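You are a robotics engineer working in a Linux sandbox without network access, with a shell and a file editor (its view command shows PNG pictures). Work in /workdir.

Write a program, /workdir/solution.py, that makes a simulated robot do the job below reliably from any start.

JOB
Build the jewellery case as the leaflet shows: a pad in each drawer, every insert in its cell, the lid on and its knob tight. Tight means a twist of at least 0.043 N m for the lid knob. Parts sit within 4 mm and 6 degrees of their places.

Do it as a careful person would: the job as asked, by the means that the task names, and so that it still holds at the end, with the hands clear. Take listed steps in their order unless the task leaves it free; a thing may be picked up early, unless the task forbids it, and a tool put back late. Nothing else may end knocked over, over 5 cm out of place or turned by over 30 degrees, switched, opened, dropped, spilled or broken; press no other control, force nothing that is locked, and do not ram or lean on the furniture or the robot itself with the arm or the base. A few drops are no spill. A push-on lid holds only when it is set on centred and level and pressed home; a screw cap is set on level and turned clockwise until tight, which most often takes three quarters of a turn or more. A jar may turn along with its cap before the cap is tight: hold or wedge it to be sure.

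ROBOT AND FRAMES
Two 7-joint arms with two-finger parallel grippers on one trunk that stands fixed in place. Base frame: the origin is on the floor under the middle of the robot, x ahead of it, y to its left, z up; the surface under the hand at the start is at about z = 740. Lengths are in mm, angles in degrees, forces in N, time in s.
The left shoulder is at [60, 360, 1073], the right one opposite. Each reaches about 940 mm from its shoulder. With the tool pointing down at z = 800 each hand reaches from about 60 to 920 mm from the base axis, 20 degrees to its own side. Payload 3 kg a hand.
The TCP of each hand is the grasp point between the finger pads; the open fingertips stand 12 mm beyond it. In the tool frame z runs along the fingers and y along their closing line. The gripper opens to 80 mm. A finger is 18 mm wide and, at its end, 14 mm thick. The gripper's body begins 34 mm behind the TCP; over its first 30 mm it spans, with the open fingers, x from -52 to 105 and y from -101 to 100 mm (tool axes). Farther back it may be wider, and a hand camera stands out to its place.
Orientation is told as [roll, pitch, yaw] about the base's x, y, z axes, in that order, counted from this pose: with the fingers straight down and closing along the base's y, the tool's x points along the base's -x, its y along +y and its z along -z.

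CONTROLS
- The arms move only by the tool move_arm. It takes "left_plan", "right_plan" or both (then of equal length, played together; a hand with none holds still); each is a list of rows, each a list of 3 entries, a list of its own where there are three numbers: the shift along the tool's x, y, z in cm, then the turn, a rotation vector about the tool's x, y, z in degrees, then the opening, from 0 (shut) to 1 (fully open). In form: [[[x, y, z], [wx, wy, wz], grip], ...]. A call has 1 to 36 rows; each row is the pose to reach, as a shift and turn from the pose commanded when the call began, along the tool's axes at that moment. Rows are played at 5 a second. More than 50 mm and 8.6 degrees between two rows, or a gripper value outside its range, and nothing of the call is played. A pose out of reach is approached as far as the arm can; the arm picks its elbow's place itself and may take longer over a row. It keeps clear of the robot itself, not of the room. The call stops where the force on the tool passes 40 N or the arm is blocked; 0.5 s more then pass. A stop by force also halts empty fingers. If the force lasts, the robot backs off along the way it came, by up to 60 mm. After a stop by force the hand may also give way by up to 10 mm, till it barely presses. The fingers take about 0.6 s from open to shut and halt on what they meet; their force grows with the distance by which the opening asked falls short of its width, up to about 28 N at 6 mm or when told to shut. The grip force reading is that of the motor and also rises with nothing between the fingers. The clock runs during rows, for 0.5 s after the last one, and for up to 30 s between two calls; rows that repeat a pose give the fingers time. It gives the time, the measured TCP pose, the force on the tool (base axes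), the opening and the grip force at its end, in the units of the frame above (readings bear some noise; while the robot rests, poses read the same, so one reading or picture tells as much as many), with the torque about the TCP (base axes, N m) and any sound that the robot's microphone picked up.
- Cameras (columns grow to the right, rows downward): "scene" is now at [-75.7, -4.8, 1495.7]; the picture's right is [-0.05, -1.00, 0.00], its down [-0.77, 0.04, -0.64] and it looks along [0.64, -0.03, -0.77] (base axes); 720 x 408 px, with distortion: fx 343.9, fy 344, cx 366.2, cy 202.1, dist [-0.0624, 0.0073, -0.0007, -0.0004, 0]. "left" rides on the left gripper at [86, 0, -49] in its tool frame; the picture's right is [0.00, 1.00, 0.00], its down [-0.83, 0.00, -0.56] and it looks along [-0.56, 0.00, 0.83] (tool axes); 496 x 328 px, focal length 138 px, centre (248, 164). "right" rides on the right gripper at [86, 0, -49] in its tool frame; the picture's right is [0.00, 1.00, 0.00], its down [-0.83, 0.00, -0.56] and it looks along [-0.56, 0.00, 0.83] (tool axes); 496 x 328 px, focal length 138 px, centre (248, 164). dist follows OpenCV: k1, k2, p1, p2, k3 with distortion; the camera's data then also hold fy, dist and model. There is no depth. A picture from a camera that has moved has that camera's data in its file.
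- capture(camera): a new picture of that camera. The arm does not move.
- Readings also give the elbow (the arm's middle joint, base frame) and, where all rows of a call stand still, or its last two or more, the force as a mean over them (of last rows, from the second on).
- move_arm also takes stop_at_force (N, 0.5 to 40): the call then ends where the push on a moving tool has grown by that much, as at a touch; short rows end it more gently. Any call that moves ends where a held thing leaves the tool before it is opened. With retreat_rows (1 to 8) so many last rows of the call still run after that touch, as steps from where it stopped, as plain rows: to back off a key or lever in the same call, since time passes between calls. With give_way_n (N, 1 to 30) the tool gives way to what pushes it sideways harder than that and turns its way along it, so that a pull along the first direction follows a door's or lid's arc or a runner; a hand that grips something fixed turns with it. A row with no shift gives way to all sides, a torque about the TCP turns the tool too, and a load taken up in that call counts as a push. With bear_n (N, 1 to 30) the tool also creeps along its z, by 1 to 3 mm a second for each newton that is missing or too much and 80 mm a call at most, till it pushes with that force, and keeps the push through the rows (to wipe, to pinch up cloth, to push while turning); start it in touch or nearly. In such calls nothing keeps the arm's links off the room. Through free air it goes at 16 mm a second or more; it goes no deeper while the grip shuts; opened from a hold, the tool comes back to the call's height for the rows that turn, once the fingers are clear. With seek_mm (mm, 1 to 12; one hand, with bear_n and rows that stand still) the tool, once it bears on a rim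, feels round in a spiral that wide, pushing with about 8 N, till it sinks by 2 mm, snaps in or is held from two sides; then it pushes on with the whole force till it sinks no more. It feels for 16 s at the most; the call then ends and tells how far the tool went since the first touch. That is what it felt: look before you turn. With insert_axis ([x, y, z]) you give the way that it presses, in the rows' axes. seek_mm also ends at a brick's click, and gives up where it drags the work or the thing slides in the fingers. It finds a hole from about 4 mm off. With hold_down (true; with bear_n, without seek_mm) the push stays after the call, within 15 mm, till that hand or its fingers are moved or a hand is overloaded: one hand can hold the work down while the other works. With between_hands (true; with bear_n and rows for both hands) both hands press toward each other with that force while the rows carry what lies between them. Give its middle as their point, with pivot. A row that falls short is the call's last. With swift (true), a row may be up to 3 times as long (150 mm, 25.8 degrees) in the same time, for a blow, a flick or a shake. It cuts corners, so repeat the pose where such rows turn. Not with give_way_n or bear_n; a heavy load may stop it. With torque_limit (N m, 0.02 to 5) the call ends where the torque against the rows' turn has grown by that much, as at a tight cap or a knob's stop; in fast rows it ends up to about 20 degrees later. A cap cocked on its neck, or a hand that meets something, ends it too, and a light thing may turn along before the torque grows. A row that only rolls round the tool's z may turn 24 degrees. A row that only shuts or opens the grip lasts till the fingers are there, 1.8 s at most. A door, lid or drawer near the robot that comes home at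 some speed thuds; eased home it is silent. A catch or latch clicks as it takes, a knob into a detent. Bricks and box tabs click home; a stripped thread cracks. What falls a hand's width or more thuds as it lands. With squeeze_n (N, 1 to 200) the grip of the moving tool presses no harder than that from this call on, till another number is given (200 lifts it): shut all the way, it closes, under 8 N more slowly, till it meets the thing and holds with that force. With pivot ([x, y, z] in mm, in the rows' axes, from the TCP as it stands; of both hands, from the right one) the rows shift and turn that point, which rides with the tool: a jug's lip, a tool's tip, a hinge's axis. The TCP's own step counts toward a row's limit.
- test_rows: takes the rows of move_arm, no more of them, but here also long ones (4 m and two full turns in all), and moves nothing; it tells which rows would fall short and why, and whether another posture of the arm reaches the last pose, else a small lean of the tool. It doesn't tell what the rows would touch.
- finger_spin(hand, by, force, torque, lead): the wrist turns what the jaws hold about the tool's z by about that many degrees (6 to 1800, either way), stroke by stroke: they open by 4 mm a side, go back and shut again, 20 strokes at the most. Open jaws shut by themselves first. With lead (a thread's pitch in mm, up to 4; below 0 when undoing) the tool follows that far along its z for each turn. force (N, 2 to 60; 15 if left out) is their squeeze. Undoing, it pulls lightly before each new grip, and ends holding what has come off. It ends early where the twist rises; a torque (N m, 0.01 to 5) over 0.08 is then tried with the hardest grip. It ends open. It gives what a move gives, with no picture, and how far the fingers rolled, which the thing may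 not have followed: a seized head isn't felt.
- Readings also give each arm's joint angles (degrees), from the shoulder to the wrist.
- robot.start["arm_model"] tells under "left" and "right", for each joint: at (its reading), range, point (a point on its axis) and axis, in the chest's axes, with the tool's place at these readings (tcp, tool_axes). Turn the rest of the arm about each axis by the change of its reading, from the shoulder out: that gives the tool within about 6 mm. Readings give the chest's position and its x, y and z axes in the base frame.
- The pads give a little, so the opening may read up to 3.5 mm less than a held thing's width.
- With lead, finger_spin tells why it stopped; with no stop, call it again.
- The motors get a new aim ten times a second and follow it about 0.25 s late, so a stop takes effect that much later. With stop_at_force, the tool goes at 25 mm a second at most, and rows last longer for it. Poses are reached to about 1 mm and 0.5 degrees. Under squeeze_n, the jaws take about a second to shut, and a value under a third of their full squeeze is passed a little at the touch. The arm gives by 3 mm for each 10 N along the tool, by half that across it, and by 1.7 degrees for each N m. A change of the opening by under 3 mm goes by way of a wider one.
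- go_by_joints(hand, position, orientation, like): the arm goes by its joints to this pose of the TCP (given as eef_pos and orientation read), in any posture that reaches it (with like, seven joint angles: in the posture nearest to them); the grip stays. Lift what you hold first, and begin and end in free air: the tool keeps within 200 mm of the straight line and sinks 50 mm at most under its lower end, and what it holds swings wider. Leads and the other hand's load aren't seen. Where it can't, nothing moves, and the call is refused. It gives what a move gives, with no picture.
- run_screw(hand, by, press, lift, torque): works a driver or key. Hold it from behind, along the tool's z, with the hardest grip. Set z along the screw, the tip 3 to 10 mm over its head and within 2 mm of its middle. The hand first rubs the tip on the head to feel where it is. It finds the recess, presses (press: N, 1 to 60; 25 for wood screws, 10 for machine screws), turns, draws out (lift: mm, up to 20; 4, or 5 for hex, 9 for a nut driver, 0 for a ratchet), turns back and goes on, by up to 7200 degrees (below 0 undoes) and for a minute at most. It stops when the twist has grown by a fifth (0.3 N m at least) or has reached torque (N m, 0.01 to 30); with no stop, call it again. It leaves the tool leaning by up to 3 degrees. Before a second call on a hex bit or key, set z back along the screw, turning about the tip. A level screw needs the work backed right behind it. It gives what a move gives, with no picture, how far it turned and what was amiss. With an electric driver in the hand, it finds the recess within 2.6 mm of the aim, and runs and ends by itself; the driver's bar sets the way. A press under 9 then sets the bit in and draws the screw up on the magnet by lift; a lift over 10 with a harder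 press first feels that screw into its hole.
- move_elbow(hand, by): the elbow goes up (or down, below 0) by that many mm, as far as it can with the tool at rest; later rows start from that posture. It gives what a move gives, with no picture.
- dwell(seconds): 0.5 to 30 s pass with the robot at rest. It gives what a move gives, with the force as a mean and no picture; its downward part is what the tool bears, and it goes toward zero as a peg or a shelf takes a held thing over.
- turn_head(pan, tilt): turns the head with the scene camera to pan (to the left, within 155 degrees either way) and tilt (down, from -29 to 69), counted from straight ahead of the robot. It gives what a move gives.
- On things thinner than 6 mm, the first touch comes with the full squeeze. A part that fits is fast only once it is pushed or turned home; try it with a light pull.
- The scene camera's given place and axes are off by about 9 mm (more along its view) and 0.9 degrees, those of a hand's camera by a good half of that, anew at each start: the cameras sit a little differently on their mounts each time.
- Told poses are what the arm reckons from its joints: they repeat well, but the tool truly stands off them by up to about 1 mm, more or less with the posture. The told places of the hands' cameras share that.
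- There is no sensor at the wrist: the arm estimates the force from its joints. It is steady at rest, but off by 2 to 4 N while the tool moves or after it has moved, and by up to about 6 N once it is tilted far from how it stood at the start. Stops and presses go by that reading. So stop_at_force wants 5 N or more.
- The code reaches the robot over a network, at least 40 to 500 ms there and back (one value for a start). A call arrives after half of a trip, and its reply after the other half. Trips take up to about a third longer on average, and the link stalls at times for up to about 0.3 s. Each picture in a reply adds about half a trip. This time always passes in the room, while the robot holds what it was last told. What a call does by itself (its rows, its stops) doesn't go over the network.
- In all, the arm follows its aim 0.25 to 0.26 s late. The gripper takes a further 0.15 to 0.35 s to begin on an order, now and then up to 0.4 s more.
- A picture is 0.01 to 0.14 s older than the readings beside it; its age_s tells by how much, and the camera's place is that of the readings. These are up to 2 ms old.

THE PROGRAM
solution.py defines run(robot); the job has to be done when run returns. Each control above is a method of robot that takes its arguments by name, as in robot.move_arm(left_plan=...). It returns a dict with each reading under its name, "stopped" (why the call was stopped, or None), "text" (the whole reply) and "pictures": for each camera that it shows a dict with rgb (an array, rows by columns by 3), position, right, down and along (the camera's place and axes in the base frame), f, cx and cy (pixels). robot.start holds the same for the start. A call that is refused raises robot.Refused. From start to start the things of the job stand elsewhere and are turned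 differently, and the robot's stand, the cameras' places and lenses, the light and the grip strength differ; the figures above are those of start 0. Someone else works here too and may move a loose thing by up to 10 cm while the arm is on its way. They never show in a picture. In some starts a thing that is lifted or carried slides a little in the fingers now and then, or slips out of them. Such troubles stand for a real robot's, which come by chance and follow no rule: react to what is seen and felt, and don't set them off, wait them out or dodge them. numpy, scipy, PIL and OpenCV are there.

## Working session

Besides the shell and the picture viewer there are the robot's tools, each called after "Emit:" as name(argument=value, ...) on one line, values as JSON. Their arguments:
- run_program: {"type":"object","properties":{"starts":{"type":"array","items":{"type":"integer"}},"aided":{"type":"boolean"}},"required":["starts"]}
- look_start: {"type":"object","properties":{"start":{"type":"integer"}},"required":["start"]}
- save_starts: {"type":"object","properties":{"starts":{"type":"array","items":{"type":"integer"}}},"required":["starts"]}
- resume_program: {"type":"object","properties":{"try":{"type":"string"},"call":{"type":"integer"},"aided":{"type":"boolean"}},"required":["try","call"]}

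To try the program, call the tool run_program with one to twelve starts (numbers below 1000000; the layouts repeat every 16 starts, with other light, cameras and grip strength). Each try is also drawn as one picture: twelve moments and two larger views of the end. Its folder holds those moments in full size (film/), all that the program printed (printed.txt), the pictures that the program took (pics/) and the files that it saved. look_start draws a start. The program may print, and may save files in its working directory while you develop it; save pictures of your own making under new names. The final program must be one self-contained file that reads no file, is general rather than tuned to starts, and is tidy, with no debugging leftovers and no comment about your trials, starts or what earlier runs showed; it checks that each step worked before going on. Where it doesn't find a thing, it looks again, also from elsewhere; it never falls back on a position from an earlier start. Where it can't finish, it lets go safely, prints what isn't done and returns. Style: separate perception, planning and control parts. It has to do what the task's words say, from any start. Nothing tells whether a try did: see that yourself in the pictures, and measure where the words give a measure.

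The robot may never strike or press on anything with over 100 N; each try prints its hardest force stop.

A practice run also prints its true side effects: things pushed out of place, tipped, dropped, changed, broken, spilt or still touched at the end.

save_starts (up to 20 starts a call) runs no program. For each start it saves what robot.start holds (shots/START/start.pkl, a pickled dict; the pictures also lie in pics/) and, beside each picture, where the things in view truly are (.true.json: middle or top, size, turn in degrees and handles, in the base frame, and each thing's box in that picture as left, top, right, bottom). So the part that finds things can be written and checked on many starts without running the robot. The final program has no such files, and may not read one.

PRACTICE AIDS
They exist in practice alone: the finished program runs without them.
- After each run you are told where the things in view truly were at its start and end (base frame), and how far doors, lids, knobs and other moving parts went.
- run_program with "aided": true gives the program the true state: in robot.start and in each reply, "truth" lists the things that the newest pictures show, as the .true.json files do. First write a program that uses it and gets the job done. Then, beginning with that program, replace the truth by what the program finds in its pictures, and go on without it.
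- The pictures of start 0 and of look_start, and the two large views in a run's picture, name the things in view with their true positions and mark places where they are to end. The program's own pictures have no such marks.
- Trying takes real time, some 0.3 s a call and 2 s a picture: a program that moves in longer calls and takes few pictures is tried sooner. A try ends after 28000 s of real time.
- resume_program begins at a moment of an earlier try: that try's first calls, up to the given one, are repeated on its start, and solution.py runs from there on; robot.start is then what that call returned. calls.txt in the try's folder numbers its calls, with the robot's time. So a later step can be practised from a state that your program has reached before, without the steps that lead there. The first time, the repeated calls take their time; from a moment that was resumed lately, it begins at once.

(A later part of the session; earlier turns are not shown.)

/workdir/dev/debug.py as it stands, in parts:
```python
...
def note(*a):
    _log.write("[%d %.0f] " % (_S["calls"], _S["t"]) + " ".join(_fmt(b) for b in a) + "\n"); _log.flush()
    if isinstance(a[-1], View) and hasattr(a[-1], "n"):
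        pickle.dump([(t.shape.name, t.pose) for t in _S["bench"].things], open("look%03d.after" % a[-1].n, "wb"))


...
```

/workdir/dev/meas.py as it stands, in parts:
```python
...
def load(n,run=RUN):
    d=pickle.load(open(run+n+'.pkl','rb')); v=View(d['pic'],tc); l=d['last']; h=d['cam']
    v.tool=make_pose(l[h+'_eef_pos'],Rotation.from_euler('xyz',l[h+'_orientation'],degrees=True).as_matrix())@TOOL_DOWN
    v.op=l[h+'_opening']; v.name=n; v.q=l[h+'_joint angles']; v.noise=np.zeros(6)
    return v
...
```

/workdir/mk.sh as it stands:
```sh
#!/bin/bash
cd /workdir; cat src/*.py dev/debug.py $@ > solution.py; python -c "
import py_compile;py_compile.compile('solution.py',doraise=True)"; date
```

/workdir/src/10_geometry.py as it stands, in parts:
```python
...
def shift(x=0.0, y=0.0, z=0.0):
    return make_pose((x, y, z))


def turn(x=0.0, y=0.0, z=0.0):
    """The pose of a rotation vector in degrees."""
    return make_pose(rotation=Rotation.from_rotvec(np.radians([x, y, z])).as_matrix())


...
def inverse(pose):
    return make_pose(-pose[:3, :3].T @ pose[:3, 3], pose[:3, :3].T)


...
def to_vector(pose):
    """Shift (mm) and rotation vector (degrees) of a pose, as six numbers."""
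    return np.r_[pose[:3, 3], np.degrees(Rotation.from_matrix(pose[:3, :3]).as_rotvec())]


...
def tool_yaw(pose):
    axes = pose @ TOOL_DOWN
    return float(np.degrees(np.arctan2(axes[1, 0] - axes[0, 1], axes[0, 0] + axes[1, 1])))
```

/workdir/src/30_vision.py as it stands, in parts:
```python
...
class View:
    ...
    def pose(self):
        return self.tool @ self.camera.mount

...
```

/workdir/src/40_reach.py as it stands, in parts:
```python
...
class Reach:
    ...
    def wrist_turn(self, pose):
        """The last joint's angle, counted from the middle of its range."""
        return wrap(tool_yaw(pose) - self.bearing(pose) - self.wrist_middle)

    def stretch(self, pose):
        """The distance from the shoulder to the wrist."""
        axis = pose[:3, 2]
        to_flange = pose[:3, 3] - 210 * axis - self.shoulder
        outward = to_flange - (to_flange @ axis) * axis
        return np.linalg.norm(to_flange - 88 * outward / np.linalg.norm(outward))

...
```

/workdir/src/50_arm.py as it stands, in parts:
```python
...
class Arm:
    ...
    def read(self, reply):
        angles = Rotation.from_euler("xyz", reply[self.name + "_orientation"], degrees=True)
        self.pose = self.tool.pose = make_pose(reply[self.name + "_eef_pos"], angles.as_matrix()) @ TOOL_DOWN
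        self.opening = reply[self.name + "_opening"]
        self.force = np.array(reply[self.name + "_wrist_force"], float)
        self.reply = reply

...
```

View /workdir/tmp/o.png

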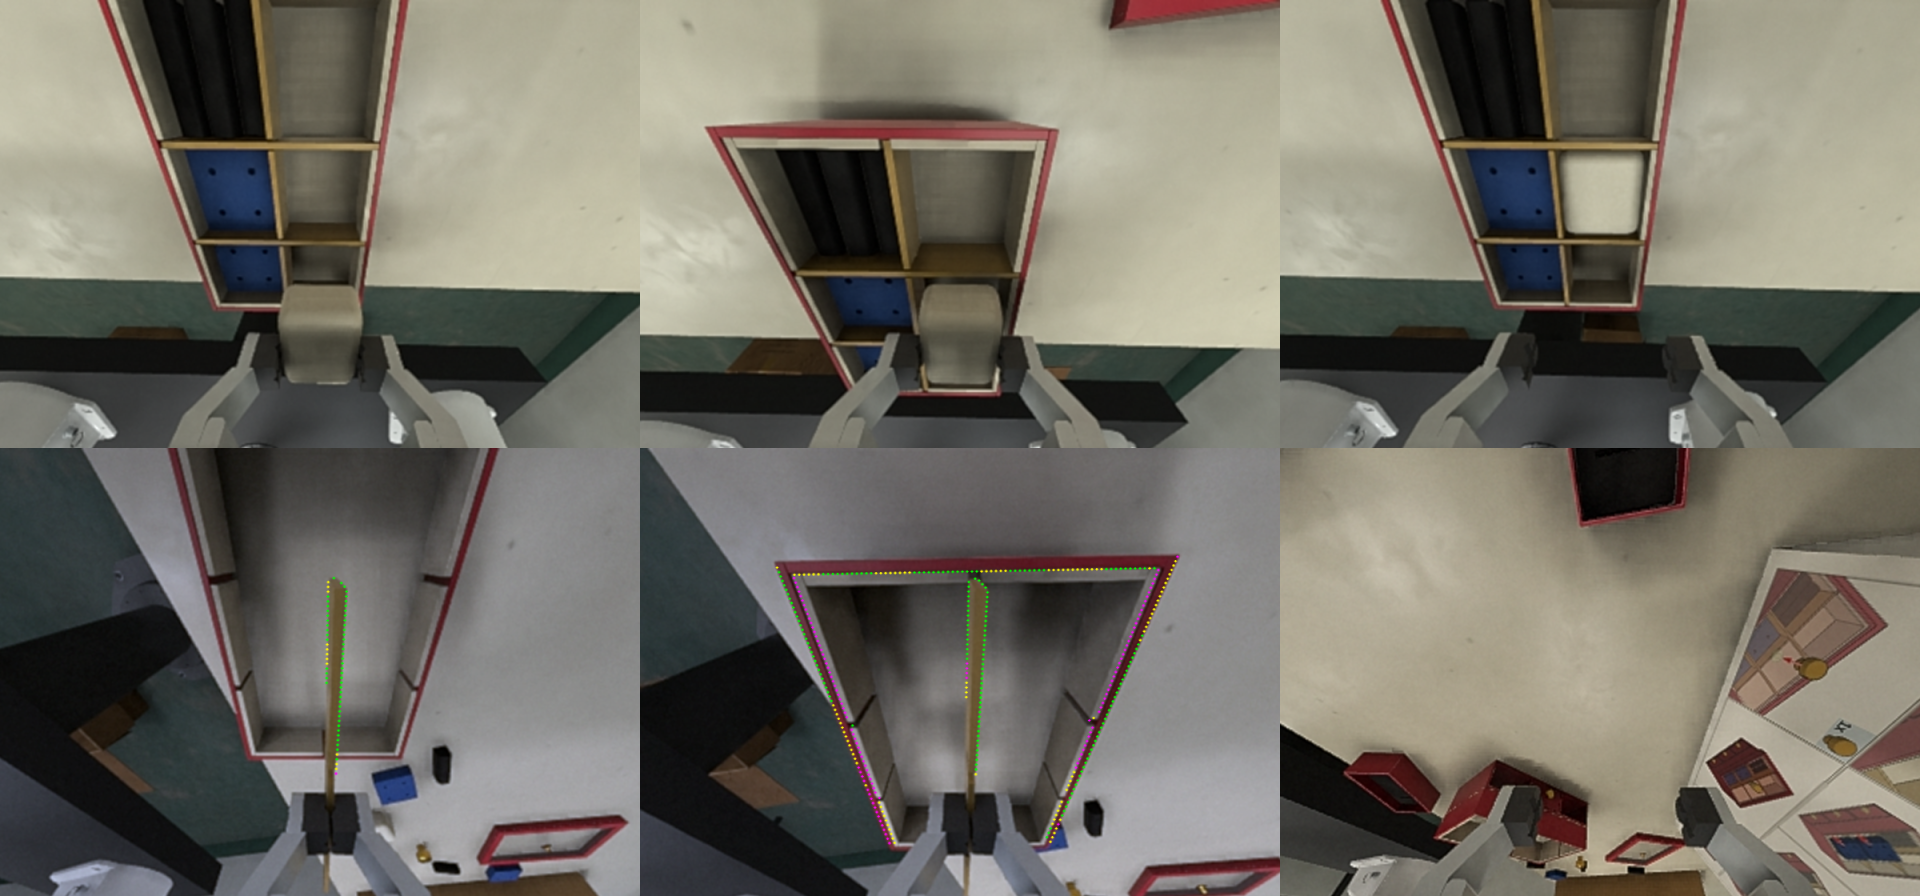

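```bash
cd /workdir && cat > tmp/x.py <<'EOF'
RESUME = "015_start0/state167"
def experiment(b):
    arm = b.arms[0]; arm.read(b.robot.start); arm.aim = arm.pose
    r = b.robot.start
    note(arm.pose[:3, 3], tool_yaw(arm.pose), r["left_joint angles"], r["left_elbow"], r["right_elbow"], r["right_eef_pos"], arm.reach.stretch(arm.pose), arm.reach.wrist_turn(arm.pose))
    note(r["text"])
    for d in ((-20, -20, 0), (0, -30, 0), (-30, 0, 0)):
        step = to_vector(inverse(arm.aim) @ shift(*d) @ arm.aim @ turn(z=10))
        t = b.robot.test_rows(left_plan=[[(step[:3] / 10).tolist(), step[3:].tolist(), 0]])
        note(d, t["text"][:600])
EOF
./mk.sh tmp/x.py; python - <<'EOF'
import pickle
st=pickle.load(open('/workdir/shots/0/start.pkl','rb')); print(st['arm_model']['left'])
EOF
```

```text
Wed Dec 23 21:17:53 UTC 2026
{'at': [31.95, -15.85, 8.74, 132.76, 2.73, 62.96, 39.12], 'range': [[-164.0, 164.0], [-99.0, 99.0], [-164.0, 164.0], [6.0, 174.0], [-164.0, 164.0], [-33.0, 179.0], [-209.0, 119.0]], 'point': [[60.0, 360.0, 0.0], [60.0, 360.0, 0.0], [-13.2, 405.7, 304.0], [46.7, 353.5, 326.3], [338.6, 111.0, 225.0], [338.6, 111.0, 225.0], [406.7, 55.4, 117.9]], 'axis': [[0.0, 0.0, -1.0], [0.5292, 0.8485, 0.0], [0.2318, -0.1445, -0.962], [0.647, 0.7613, 0.0415], [-0.6907, 0.5622, 0.4549], [0.6309, 0.7759, -0.001], [0.0008, 0.0006, 1.0]], 'slides': [False, False, False, False, False, False, False], 'tcp': [406.7, 55.4, 17.9], 'tool_axes': [[-1.0, -0.0001, 0.0008], [-0.0001, 1.0, -0.0006], [-0.0008, -0.0006, -1.0]]}
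```

Emit:
resume_program(try="015_start0", call=173)

```text
start 0: the program ran to its end; ended at 355 s after 3 calls; force stops 0; side effects: jc drawer1 is still touched; picture: runs/016_start0/film.png
truly, at the start (base frame, mm): jewellery case middle [618.0, -116.0, 774.0], turned 87.0 degrees; small drawer middle [503.0, -53.0, 755.0], turned 10.0 degrees; drawer pad middle [677.0, 41.0, 748.0], turned -125.0 degrees; small drawer middle [399.0, 26.0, 755.0], turned -15.0 degrees; drawer pad middle [642.0, 149.0, 748.0], turned 88.0 degrees; small drawer middle [456.0, 169.0, 755.0], turned 158.0 degrees; drawer pad middle [613.0, 236.0, 748.0], turned 100.0 degrees; long divider middle [542.0, 377.0, 759.0], turned 1.0 degrees; short divider middle [543.0, 345.0, 759.0], turned 1.0 degrees; short divider middle [544.0, 313.0, 759.0], turned 1.0 degrees; ring roll middle [659.0, -529.0, 748.0], turned -33.0 degrees; ring roll middle [406.0, -405.0, 748.0], turned -30.0 degrees; ring roll middle [524.0, -454.0, 748.0], turned 70.0 degrees; watch pillow middle [410.0, -89.0, 753.0], turned 120.0 degrees; stud pad middle [469.0, -321.0, 748.0], turned -170.0 degrees; watch pillow middle [486.0, -207.0, 753.0], turned -3.0 degrees
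truly, at the end (base frame, mm): jewellery case middle [539.0, -61.0, 774.0], turned 120.0 degrees; small drawer middle [636.0, -45.0, 854.0], turned 131.0 degrees; drawer pad middle [632.0, -49.0, 849.0], turned -49.0 degrees; small drawer middle [399.0, 26.0, 755.0], turned -16.0 degrees; drawer pad middle [401.0, 32.0, 750.0], turned 164.0 degrees; small drawer middle [545.0, -58.0, 759.0], turned 120.0 degrees; drawer pad middle [540.0, -61.0, 754.0], turned 120.0 degrees; long divider middle [542.0, 377.0, 759.0], turned 1.0 degrees; short divider middle [543.0, 345.0, 759.0], turned 1.0 degrees; short divider middle [544.0, 313.0, 759.0], turned 1.0 degrees; ring roll middle [659.0, -529.0, 748.0], turned -33.0 degrees; ring roll middle [406.0, -405.0, 748.0], turned -30.0 degrees; ring roll middle [524.0, -454.0, 748.0], turned 70.0 degrees; watch pillow middle [410.0, -89.0, 753.0], turned 120.0 degrees; stud pad middle [469.0, -321.0, 748.0], turned -170.0 degrees; watch pillow middle [486.0, -207.0, 753.0], turned -3.0 degrees
```

```bash
cd /workdir && cat runs/016_start0/log.txt | tail -40; cat tmp/x.py; wc -l src/*.py dev/*.py; cat mk.sh
```

```text
[167 0] [652.8 -31.1 870.5] -138.61 (163.70,-88.70,-91.40,79.40,-80.80,87.20,-75.80) (386.00,369.80,1078.10) (56.10,-229.10,1372.00) (400.90,-539.00,1053.60) 631.04 -60.20
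[167 0] t: 354.5
left_eef_pos: [652.8, -31.1, 870.5]
left_orientation: [-0.2, -7.8, -138.6]
left_wrist_force: [-0.5, -1.3, -1.3]
left_wrist_torque: [0.19, 0.03, -0.27]
left_opening: 49.2
left_gripper_force: 8.1
left_joint angles: [163.7, -88.7, -91.4, 79.4, -80.8, 87.2, -75.8]
left_elbow: [386.0, 369.8, 1078.1]
left hand out of reach, approached as far as the arm can: row 13 (row 13: joint 1 at its end (1 is at the shoulder); short by 10.0 mm and 1.0 degrees)
right_eef_pos: [400.9, -539.0, 1053.6]
right_orientation: [0.6, -0.2, 137.4]
right_wrist_force: [-1.7, 1.5, 0.2]
right_wrist_torque: [-0.13, -0.18, -0.1]
right_opening: 54.0
right_gripper_force: 0.1
right_joint angles: [-66.4, -34.0, 36.5, 148.1, 21.4, 62.5, -182.7]
right_elbow: [56.1, -229.1, 1372.0]
left joints allow a turn about the tool's z of: [130.0, -190.0]
chest position: [0.1, -0.1, 1072.8]
chest axes: [[1.0, -0.0001, -0.0001], [0.0001, 1.0, 0.0], [0.0001, 0.0, 1.0]]
head pan, tilt: [-3.1, 50.3]
[168 0] (-20,-20,0) left hand would fall short: row 1 (row 1: joint 1 at its end (1 is at the shoulder); short by 23.0 mm and 8.0 degrees; another posture of the arm reaches the last pose)
[169 0] (0,-30,0) left hand would fall short: row 1 (row 1: joint 1 at its end (1 is at the shoulder); short by 30.0 mm and 10.0 degrees; another posture of the arm reaches the last pose)
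[170 0] (-30,0,0) every row is in reach
[170 0] cpu 0.01
RESUME = "015_start0/state167"
def experiment(b):
    arm = b.arms[0]; arm.read(b.robot.start); arm.aim = arm.pose
    r = b.robot.start
    note(arm.pose[:3, 3], tool_yaw(arm.pose), r["left_joint angles"], r["left_elbow"], r["right_elbow"], r["right_eef_pos"], arm.reach.stretch(arm.pose), arm.reach.wrist_turn(arm.pose))
    note(r["text"])
    for d in ((-20, -20, 0), (0, -30, 0), (-30, 0, 0)):
        step = to_vector(inverse(arm.aim) @ shift(*d) @ arm.aim @ turn(z=10))
        t = b.robot.test_rows(left_plan=[[(step[:3] / 10).tolist(), step[3:].tolist(), 0]])
        note(d, t["text"][:600])
   131 src/10_geometry.py
   130 src/20_models.py
   267 src/30_vision.py
   249 src/35_find.py
   110 src/38_bench.py
    51 src/40_reach.py
   392 src/42_plan.py
   103 src/50_arm.py
   405 src/60_build.py
    56 dev/base.py
    91 dev/debug.py
    21 dev/e1.py
    40 dev/e2.py
    18 dev/e3.py
    20 dev/e4.py
    18 dev/e5.py
    61 dev/lib.py
    47 dev/m0.py
    76 dev/meas.py
    22 dev/vis.py
    26 dev/x1.py
    13 dev/x2.py
  2347 total
#!/bin/bash
cd /workdir; cat src/*.py dev/debug.py $@ > solution.py; python -c "
import py_compile;py_compile.compile('solution.py',doraise=True)"; date
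```

```bash
cd /workdir && cat src/10_geometry.py src/20_models.py src/30_vision.py
```

```text
"""Builds the jewellery case of the leaflet with two arms and their hand cameras.

The file has five parts: geometry, the models of the parts, perception (finding and measuring
things in pictures), planning (grasps, free places, reach) and control (moves and the job's steps).
Lengths are in mm. A pose is a 4 x 4 matrix; a part's origin is the middle of its underside.
"""
import collections
import itertools

import cv2
import numpy as np
from scipy import ndimage
from scipy.spatial import ConvexHull
from scipy.spatial.transform import Rotation

# ======================================================================================== geometry

TOOL_DOWN = np.diag([-1.0, 1.0, -1.0, 1.0])
UP = np.array([0.0, 0.0, 1.0])


def make_pose(position=(0, 0, 0), rotation=np.eye(3)):
    pose = np.eye(4)
    pose[:3, :3], pose[:3, 3] = rotation, position
    return pose


def shift(x=0.0, y=0.0, z=0.0):
    return make_pose((x, y, z))


def turn(x=0.0, y=0.0, z=0.0):
    """The pose of a rotation vector in degrees."""
    return make_pose(rotation=Rotation.from_rotvec(np.radians([x, y, z])).as_matrix())


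def standing(x, y, z, yaw):
    return shift(x, y, z) @ turn(z=yaw)


def inverse(pose):
    return make_pose(-pose[:3, :3].T @ pose[:3, 3], pose[:3, :3].T)


def apply(pose, points):
    return np.asarray(points, float) @ pose[:3, :3].T + pose[:3, 3]


def to_vector(pose):
    """Shift (mm) and rotation vector (degrees) of a pose, as six numbers."""
    return np.r_[pose[:3, 3], np.degrees(Rotation.from_matrix(pose[:3, :3]).as_rotvec())]


def from_vector(vector):
    return shift(*vector[:3]) @ turn(*vector[3:])


def yaw_of(pose):
    return float(np.degrees(np.arctan2(pose[1, 0], pose[0, 0])))


def tilt_of(pose):
    return float(np.degrees(np.arccos(np.clip(pose[2, 2], -1, 1))))


def wrap(angle, period=360.0):
    return (angle + period / 2) % period - period / 2


def gap(a, b):
    """Distance (mm) and angle (degrees) between two poses."""
    step = to_vector(inverse(a) @ b)
    return float(np.linalg.norm(step[:3])), float(np.linalg.norm(step[3:]))


def between(a, b, share):
    return a @ from_vector(to_vector(inverse(a) @ b) * share)


def raised(pose, height):
    return shift(z=height) @ pose


class Solid:
    """A convex body of one colour."""

    def __init__(self, vertices, colour):
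        self.vertices, self.colour = np.asarray(vertices, float), colour
        self.planes = np.unique(ConvexHull(self.vertices).equations.round(6), axis=0)

    def depths(self, origin, rays):
        """How far along each ray the body begins; infinite where the ray misses it."""
        rate = rays @ self.planes[:, :3].T
        rate[np.abs(rate) < 1e-12] = 1e-12
        reach = -(self.planes[:, :3] @ origin + self.planes[:, 3]) / rate
        enter = np.where(rate < 0, reach, -np.inf).max(axis=1)
        leave = np.where(rate > 0, reach, np.inf).min(axis=1)
        return np.where((enter <= leave) & (enter > 0), enter, np.inf)


def span(extent):
    return (-extent / 2, extent / 2) if np.isscalar(extent) else extent


def box(x, y, z, colour):
    """A box; each extent is a pair of bounds or a width about zero."""
    return Solid(list(itertools.product(span(x), span(y), span(z))), colour)


def turned_body(profile, colour, sides=24):
    """A body of revolution about z from (radius, z) pairs."""
    angles = np.linspace(0, 2 * np.pi, sides, endpoint=False)
    return Solid([(r * np.cos(a), r * np.sin(a), z) for r, z in profile for a in angles], colour)


def frame(outer, inner, z, colour):
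    """Four walls between an outer and an inner rectangle."""
    (ox, oy), (ix, iy) = outer, inner
    return ([box(ox, sorted((s * iy / 2, s * oy / 2)), z, colour) for s in (-1, 1)]
            + [box(sorted((s * ix / 2, s * ox / 2)), iy, z, colour) for s in (-1, 1)])



def tool_pose(position, yaw, pitch=0.0):
    """The tool pointing down and turned by yaw; a positive pitch lifts the camera's side."""
    return make_pose(position) @ turn(z=yaw) @ turn(y=pitch) @ TOOL_DOWN


def tool_yaw(pose):
    axes = pose @ TOOL_DOWN
    return float(np.degrees(np.arctan2(axes[1, 0] - axes[0, 1], axes[0, 0] + axes[1, 1])))

# ========================================================================================== models

TABLE_Z = 740.0
TIP = 12.0              # the fingertips stand this far beyond the TCP
FULL_OPENING = 80.0


class Shape:
    """A kind of part: its solids, its main colour and the turns about z that leave it the same."""

    def __init__(self, name, solids, colour=None, symmetry=(0, 180)):
        self.name, self.solids, self.colour, self.symmetry = name, solids, colour, symmetry
        self.vertices = np.concatenate([solid.vertices for solid in solids])
        self.size = np.ptp(self.vertices, axis=0)
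        self.height = self.size[2]
        self.radius = np.linalg.norm(self.vertices[:, :2], axis=1).max()


class Thing:
    """A shape at a pose. A thing with a host (a drawer, the case, a hand) rides with it."""

    def __init__(self, shape, pose, host=None):
        self.shape, self.host, self.seat = shape, host, pose

    @property
    def pose(self):
        return self.seat if self.host is None else self.host.pose @ self.seat

    @pose.setter
    def pose(self, pose):
        self.seat = pose if self.host is None else inverse(self.host.pose) @ pose

    @property
    def position(self):
        return self.pose[:3, 3]

    @property
    def carried(self):
        return self.host is not None and (self.host.shape.name == "hand" or self.host.carried)

    def ride(self, host):
        pose = self.pose
        self.host = host
        self.pose = pose

    def rides(self, other):
        return self.host is not None and (self.host is other or self.host.rides(other))


CASE_SIZE = np.array([167.8, 109.8, 68.6])
TRAY_SIZE = CASE_SIZE[:2] - 12.0
TRAY_FLOOR, SLOT_X, SLOT_WIDTH = 38.6, 26.5, 4.0
BAY_FLOOR, BAY_PITCH = 3.0, 55.0
DRAWER_SIZE, DRAWER_FLOOR = np.array([50.4, 105.8, 28.8]), 2.0
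LID_TOP, STUD_TOP, LID_SKIRT = 12.6, 21.5, 9.6
KNOB_HOME, THREAD_PITCH, THREAD_LENGTH = 13.0, 0.8, 3.1


def case_shape():
    length, width, height = CASE_SIZE
    x, y, lining = length / 2 - 3, width / 2 - 3, (TRAY_FLOOR, height - 0.9)
    solids = frame((length, width), (2 * x, 2 * y), (0, height), "red") + [box(2 * x, 2 * y, (0, TRAY_FLOOR), "cream")]
    near, far = SLOT_X - SLOT_WIDTH / 2, SLOT_X + SLOT_WIDTH / 2
    for side in (-1, 1):
        for piece in ((-x, -far), (-near, near), (far, x)):
            solids.append(box(piece, sorted((side * y, side * (y - 3))), lining, "cream"))
        for piece in ((3 - y, -SLOT_WIDTH / 2), (SLOT_WIDTH / 2, y - 3)):
            solids.append(box(sorted((side * x, side * (x - 3))), piece, lining, "cream"))
    return Shape("case", solids, "red", (0,))


def drawer_shape():
    width, length, height = DRAWER_SIZE
    inner = (width - 3.5, length - 3.5)
    solids = frame((width, length), inner, (0, height), "red") + [box(*inner, (0, DRAWER_FLOOR), "grey")]
    solids += frame(inner, (inner[0] - 0.4, inner[1] - 0.4), (DRAWER_FLOOR, 16), "grey")
    for profile in ([(3, 0), (3, 6.8)], [(5.9, 6.8), (5.9, 10.7)]):
        handle = turned_body(profile, "wood", 16).vertices
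        solids.append(Solid(apply(shift(0, -length / 2, 14.7) @ turn(x=90), handle), "wood"))
    return Shape("drawer", solids, "red", (0,))


def lid_shape():
    solids = frame((174, 117), (153.4, 96.4), (LID_TOP - 3, LID_TOP), "red")
    solids += frame((174, 117), (169, 112), (0, LID_TOP - 3), "red")
    solids += [turned_body([(7.6, 12.4), (7.6, 13.0)], "wood"),
               turned_body([(2.5, 13.0), (2.5, STUD_TOP - 2), (0.7, STUD_TOP)], "wood", 12)]
    return Shape("lid", solids, "red")


def knob_shape():
    solids = [turned_body([(6.9, 0), (6.9, 10.9)], "wood"),
              turned_body([(10.6, 10.9), (11.6, 11.9), (11.6, 21.9), (10.6, 22.9)], "wood")]
    return Shape("knob", solids, "wood", (0, 90, 180, 270))


def roll_shape():
    arc = [(7.25 * np.cos(a), 12.2 + 4.5 * np.sin(a)) for a in np.linspace(0, np.pi, 9)]
    section = [(-7.25, 0), (7.25, 0)] + arc
    return Shape("ring roll", [Solid([(x, y, z) for x in span(48.1) for y, z in section], "dark")], "dark")


def pillow_shape():
    size, radius = np.array([48.6, 46.3, 25.8]), 7.3
    angles = np.linspace(0, np.pi / 2, 4)
    corner = np.array([(np.cos(e) * np.cos(a), np.cos(e) * np.sin(a), np.sin(e)) for e in angles for a in angles])
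    vertices = np.concatenate([(size / 2 - radius + radius * corner) * signs
                               for signs in itertools.product((-1, 1), repeat=3)])
    return Shape("watch pillow", [Solid(np.unique(vertices.round(4), axis=0) + (0, 0, size[2] / 2), "pillow")], "pillow")


def hand_shape(opening):
    """The fingers and the gripper's body, a little larger than they are, in the tool frame."""
    outline = [(11, -2, 15), (11, 16, 15), (13, -2, -10), (13, 20, -10), (14, -2, -40), (14, 30, -40)]
    fingers = [Solid([(sign * x, side * (opening / 2 + y), z) for sign in (-1, 1) for x, y, z in outline], "hand")
               for side in (-1, 1)]
    return Shape("hand", fingers + [box((-52, 24), 210, (-100, -31), "hand")])


CASE, DRAWER, LID, KNOB = case_shape(), drawer_shape(), lid_shape(), knob_shape()
ROLL, PILLOW = roll_shape(), pillow_shape()
PAD = Shape("drawer pad", [box(45.0, 100.4, (0, 15.7), "dark")], "dark")
STUD_PAD = Shape("stud pad", [box(47.9, 45.7, (0, 15.8), "blue")], "blue")
LONG_DIVIDER = Shape("long divider", [box(160.0, 2.4, (0, 28), "wood")], "wood")
SHORT_DIVIDER = Shape("short divider", [box(102.3, 2.4, (0, 28), "wood")], "wood")
RACK = Shape("rack", [box(84.4, 94.7, (0, 15), "wood")], "wood", (0,))
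RACK_SEATS = [(LONG_DIVIDER, shift(0, 32, 5)), (SHORT_DIVIDER, shift(0, 0, 5)), (SHORT_DIVIDER, shift(0, -32, 5))]
FULL_RACK = Shape("full rack", RACK.solids + [Solid(apply(seat, shape.vertices), "wood") for shape, seat in RACK_SEATS],
                  "wood", (0,))

# ====================================================================================== perception


def soft(value, low, high):
    return np.clip((value - low) / (high - low), 0, 1)


def sample(image, points):
    """Bilinear samples of an image at an (n, m, 2) array of pixel positions."""
    points = points.astype(np.float32)
    return cv2.remap(image, points[..., 0], points[..., 1], cv2.INTER_LINEAR,
                     borderMode=cv2.BORDER_REPLICATE)


def told_pose(picture):
    axes = np.array([picture["right"], picture["down"], picture["along"]], float).T
    return make_pose(picture["position"], Rotation.from_matrix(axes).as_matrix())


class Camera:
    """A hand's camera: how it is said to sit on the tool, and how it is found to."""

    def __init__(self, picture, tool):
        self.told_mount = inverse(tool) @ told_pose(picture)
        self.mount = self.told_mount


class View:
    """A picture with its camera, balanced so that the table is neutral and of brightness one."""

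    def __init__(self, picture, camera, tool, opening, bench):
        rgb = np.asarray(picture["rgb"], np.float32)[..., :3]
        self.camera, self.f = camera, float(picture["f"])
        self.centre = np.array([picture["cx"], picture["cy"]], float) - 0.5
        self.tool = make_pose(tool[:3, 3], (told_pose(picture) @ inverse(camera.told_mount))[:3, :3])
        self.hand, self.beside_hand = [Thing(hand_shape(opening), self.tool)], None
        self.carried = {thing: Thing(thing.shape, thing.pose) for thing in bench.things if thing.carried}
        self.height, self.width = rgb.shape[:2]
        self.image = (rgb / self._table_colour(rgb, bench)).astype(np.float32)
        smooth = cv2.GaussianBlur(self.image, (0, 0), 0.6)
        self.gradients = [cv2.Scharr(smooth, cv2.CV_32F, *d, scale=1 / 32) for d in ((1, 0), (0, 1))]
        red, green, blue = np.moveaxis(smooth, 2, 0)
        self.brightness = smooth.mean(axis=2)
        redness = (red - green) / (red + green + 0.08)
        warmth = (green - blue) / (green + blue + 0.08)
        red_line = cv2.morphologyEx(redness - warmth.clip(0), cv2.MORPH_TOPHAT, np.ones((5, 5), np.uint8))
        self.colours = {
            "red": np.maximum(soft(redness, 0.10, 0.24) * soft(-warmth, -0.08, -0.02),
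                              soft(red_line, 0.025, 0.065) * soft(redness - warmth.clip(0), 0.01, 0.04) * soft(self.brightness, 0.35, 0.5)),
            "wood": soft((red - blue) / (red + blue + 0.08), 0.10, 0.20) * soft(warmth, 0.02, 0.07),
            "blue": soft((blue - red) / (blue + red + 0.08), 0.18, 0.32),
            "dark": soft(-smooth.max(axis=2), -0.45, -0.28) * soft(-np.abs(redness), -0.25, -0.13)
            * soft((red - blue) / (blue + red + 0.08), -0.3, -0.15),
        }

    @property
    def pose(self):
        return self.tool @ self.camera.mount

    def _table_colour(self, rgb, bench):
        """The usual colour of the pixels that look at the bare table."""
        rows, columns = np.mgrid[0:self.height:3, 0:self.width:3].reshape(2, -1)
        points = self.on_plane(np.c_[columns, rows], TABLE_Z)
        if bench.ground is None:
            on_table = (points[:, 0] > 420) & (points[:, 0] < 800) & (np.abs(points[:, 1]) < 380)
        else:
            on_table = bench.ground.room_at(points) > 15
        for covers in (bench.things, ()):
            bare = on_table & (self.unhidden(covers)[rows, columns] > 0.9)
            if bare.sum() > 300:
                break
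        pixels = rgb[rows, columns][bare if bare.sum() > 300 else slice(None)] + 1.0
        brightness = pixels.sum(axis=1)
        return np.median(pixels[brightness > 0.7 * np.median(brightness)], axis=0)

    def project(self, points):
        local = apply(inverse(self.pose), points)
        return local[..., :2] / np.maximum(local[..., 2:], 1.0) * self.f + self.centre

    def depth(self, points):
        return apply(inverse(self.pose), points)[..., 2]

    def rays(self, pixels):
        flat = (np.asarray(pixels, float) - self.centre) / self.f
        return np.concatenate([flat, np.ones_like(flat[..., :1])], axis=-1) @ self.pose[:3, :3].T

    def on_plane(self, pixels, z):
        rays = self.rays(pixels)
        return self.pose[:3, 3] + rays * (z - self.pose[2, 3]) / np.minimum(rays[..., 2:], -1e-3)

    def holds(self, pixels, margin=0.0):
        return ((pixels >= margin) & (pixels <= np.array([self.width, self.height]) - 1 - margin)).all(axis=-1)

    def layer(self, colour):
        """How much each pixel has that colour. A pillow has the table's hue and only stands out as lighter."""
        if colour != "pillow":
            return self.colours[colour]
        plain = 1 - np.max(list(self.colours.values()), axis=0)
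        around = cv2.GaussianBlur(self.brightness * plain, (0, 0), 16) / (cv2.GaussianBlur(plain, (0, 0), 16) + 1e-3)
        neutral = soft(-np.abs(self.image[..., 2] - self.image[..., 0]) / (self.brightness + 0.05), -0.2, -0.1)
        lighter = soft(self.brightness / (around + 0.01), 0.85, 1.3)
        return (plain * neutral * (lighter - 0.33) + 0.33).astype(np.float32)

    def unhidden(self, things=()):
        """One where neither the hand, nor what it holds, nor any of the things covers the picture."""
        if self.beside_hand is None:
            rows, columns = np.mgrid[0:self.height:4, 0:self.width:4] + 1.5
            free = np.isinf(self.first_hits(np.c_[columns.ravel(), rows.ravel()], self.hand)[0])
            self.beside_hand = cv2.resize(free.reshape(rows.shape).astype(np.float32), (self.width, self.height))
        mask = self.beside_hand.copy()
        for thing in [thing for thing in things if not thing.carried] + list(self.carried.values()):
            corners = apply(thing.pose, thing.shape.vertices)
            if self.depth(corners).min() > 5:
                outline = cv2.convexHull(np.rint(self.project(corners)).astype(np.int32))
                cv2.polylines(cv2.fillConvexPoly(mask, outline, 0), [outline], True, 0, 3)
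        return mask

    def first_hits(self, pixels, things):
        """Depth and colour of the nearest modelled solid at each pixel."""
        rays = self.rays(pixels)
        nearest, colour = np.full(len(pixels), np.inf), np.full(len(pixels), "table", dtype="U6")
        for thing in things:
            to_thing = inverse(thing.pose)
            origin, local_rays = apply(to_thing, self.pose[:3, 3]), rays @ to_thing[:3, :3].T
            for solid in thing.shape.solids:
                corners = apply(thing.pose, solid.vertices)
                depth, outline = self.depth(corners), self.project(corners)
                if depth.max() < 5:
                    continue
                near = np.arange(len(pixels))
                if depth.min() > 5:
                    near = near[((pixels >= outline.min(axis=0)) & (pixels <= outline.max(axis=0))).all(axis=1)]
                if len(near):
                    found = solid.depths(origin, local_rays[near])
                    closer = found < nearest[near]
                    nearest[near[closer]], colour[near[closer]] = found[closer], solid.colour
        return nearest, colour


class Edges:
    """Points on the visible outlines of a thing's model, and where the picture shows them."""

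    def __init__(self, view, thing, others=(), spacing=3.0):
        self.view, self.thing = view, thing
        found = [self._outline(index, solid, spacing) for index, solid in enumerate(thing.shape.solids)]
        found = [part for part in found if part is not None] or [np.zeros((0, 9))]
        table = np.concatenate(found)
        pixels = view.project(apply(thing.pose, table[:, :3]))
        inside = view.holds(pixels, 4)
        table, pixels = table[inside], pixels[inside]
        scene = [thing] + view.hand + [other for other in others if other is not thing and not other.carried]
        scene += [then for other, then in view.carried.items() if other is not thing]
        steps = np.array([-0.05, 0.05, -1.8, 1.8])[:, None, None]
        depths, colours = view.first_hits((pixels + steps * table[:, 3:5]).reshape(-1, 2), scene)
        depths, colours = depths.reshape(4, -1), colours.reshape(4, -1)
        own_depth = view.depth(apply(thing.pose, table[:, :3]))
        own_colour = np.array([solid.colour for solid in thing.shape.solids])[table[:, 5].astype(int)]
        keep = ((depths[0] > own_depth - 1.0) & (colours[0] == own_colour) & (colours[1] != own_colour)
                & (depths[1] > own_depth - 1.0) & (colours != "hand").all(axis=0)
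                & (colours[2] == colours[0]) & (colours[3] == colours[1]))
        self.points, self.normals, self.source = table[keep, :3], table[keep, 3:5], table[keep, 5:]
        self.inner, self.outer = colours[0][keep], colours[1][keep]
        self.seen, self.weights = pixels[keep], np.zeros(keep.sum())

    def _outline(self, index, solid, spacing):
        """Rows of: point in the thing's frame, outward normal in the picture, solid, two vertices, share."""
        view = self.view
        corners = apply(self.thing.pose, solid.vertices)
        depth = view.depth(corners)
        if depth.min() < 5 or solid.colour == "hand":
            return None
        flat = view.project(corners)
        first = cv2.convexHull(flat.astype(np.float32), returnPoints=False).ravel()
        second = np.roll(first, -1)
        along = flat[second] - flat[first]
        length = np.linalg.norm(along, axis=1) + 1e-9
        ends = np.cumsum(length)
        marks = np.arange(spacing / 2, min(ends[-1], 4000), spacing)
        side = np.searchsorted(ends, marks)
        along = along / length[:, None]
        to_end = ends[side] - marks
        sharp = (along * np.roll(along, -1, axis=0)).sum(axis=1) < 0.8
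        clear = ~((sharp[side] & (to_end < 1.2)) | (np.roll(sharp, 1)[side] & (length[side] - to_end < 1.2)))
        side, share = side[clear], 1 - to_end[clear] / length[side[clear]]
        a, b = first[side], second[side]
        share = share * depth[a] / (share * depth[a] + (1 - share) * depth[b])
        points = solid.vertices[a] + share[:, None] * (solid.vertices[b] - solid.vertices[a])
        return np.c_[points, along[side, 1], -along[side, 0], np.full(len(a), index), a, b, share]

    def search(self, reach):
        """Looks across each outline point for the nearest edge that has the right colours."""
        view, normals = self.view, self.normals
        if not len(normals):
            return self
        pixels = view.project(apply(self.thing.pose, self.points))
        offsets = np.arange(-np.ceil(reach) - 2, np.ceil(reach) + 2.1, 0.5)
        line = pixels[:, None] + offsets[None, :, None] * normals[:, None]
        sideways = np.c_[-normals[:, 1], normals[:, 0]][:, None]
        slope = sum(sample(view.gradients[k], line + t * sideways) * normals[:, k, None, None]
                    for k in (0, 1) for t in (-0.8, 0.8)) / 2
        strength = np.linalg.norm(slope, axis=2)
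        red_side = ((self.outer == "red") * 1.0 - (self.inner == "red")) * (self.inner != "wood") * (self.outer != "wood")
        reddening = (slope[..., 0] - slope[..., 1:].mean(axis=2)) * red_side[:, None]
        strength = np.where(red_side[:, None] != 0, 3 * reddening.clip(0), strength)
        agreement = np.zeros_like(strength)
        for name, colour in view.colours.items():
            profile = sample(colour, line)
            drop = np.roll(profile, 3, axis=1) - np.roll(profile, -4, axis=1)
            rise = np.roll(profile, -3, axis=1) - np.roll(profile, 4, axis=1)
            agreement = np.maximum(agreement, np.where((self.inner == name)[:, None], drop, 0))
            agreement = np.maximum(agreement, np.where((self.outer == name)[:, None], rise, 0))
        plain = ~np.isin(self.inner, list(view.colours)) & ~np.isin(self.outer, list(view.colours))
        agreement[plain] = np.where(self.inner[plain, None] == "pillow", 0.6 + 0.4 * (slope[plain].sum(axis=2) < 0), 0.3)
        peak = (strength >= np.roll(strength, 1, axis=1)) & (strength > np.roll(strength, -1, axis=1))
        usable = peak & (np.abs(offsets) <= reach) & view.holds(line, 1.5)
        quality = usable * soft(agreement, 0.15, 0.6) * soft(strength, 0.015, 0.12)
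        best = (quality * np.exp(-0.5 * (offsets / reach) ** 2)).argmax(axis=1).clip(2, len(offsets) - 3)
        rows = np.arange(len(best))
        near = np.stack([strength[rows, best + k] for k in range(-2, 3)], axis=1)
        curve = near @ np.array([2, -1, -2, -1, 2]) / 7
        fine = np.clip(-(near @ np.arange(-2, 3) / 10) / np.minimum(curve, -1e-6), -1, 1) * 0.5
        self.seen = pixels + (offsets[best] + fine)[:, None] * normals
        self.weights = quality[rows, best]
        return self

    def residuals(self):
        """Distances in pixels from the model's outline to the edges found."""
        return ((self.seen - self.view.project(apply(self.thing.pose, self.points))) * self.normals).sum(axis=1)

    def jacobians(self):
        """How the outline moves with the thing and with the camera, each in its own frame."""
        to_camera = inverse(self.view.pose) @ self.thing.pose
        local = apply(to_camera, self.points)
        rate = np.c_[self.normals, -(self.normals * local[:, :2]).sum(axis=1) / local[:, 2]]
        rate *= self.view.f / local[:, 2:]
        own = rate @ to_camera[:3, :3]
        return (np.c_[own, np.radians(np.cross(self.points, own))],
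                -np.c_[rate, np.radians(np.cross(local, rate))])

    def support(self, tolerance=0.9):
        """The share of the outline points that have an edge close by."""
        return float(((np.abs(self.residuals()) < tolerance) & (self.weights > 0.1)).mean()) if len(self.points) else 0.0


def robust_weights(edges, scale):
    return edges.weights / (1 + (edges.residuals() / scale) ** 2) ** 2


def fit_pose(thing, views, freedom, others=(), reaches=(6, 4, 2.5, 1.5)):
    """Moves a thing's pose till its outline lies on the edges in the views.

    freedom gives the spread allowed in each of its six coordinates. Returns the share of the
    outline that the pictures confirm."""
    start, prior = thing.pose.copy(), 1 / np.maximum(freedom, 1e-3) ** 2
    for reach in reaches:
        sets = [Edges(view, thing, others).search(reach) for view in views]
        for scale in (reach, reach / 2, reach / 3):
            normal, pull = np.diag(prior), -prior * to_vector(inverse(start) @ thing.pose)
            for edges in sets:
                rate, weights = edges.jacobians()[0], robust_weights(edges, scale)
                normal = normal + (rate.T * weights) @ rate
                pull = pull + (rate.T * weights) @ edges.residuals()
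            thing.pose = thing.pose @ from_vector(np.linalg.solve(normal, pull))
    count = sum(len(edges.points) for edges in sets)
    return sum(edges.support() * len(edges.points) for edges in sets) / count if count >= 8 else 0.0
```

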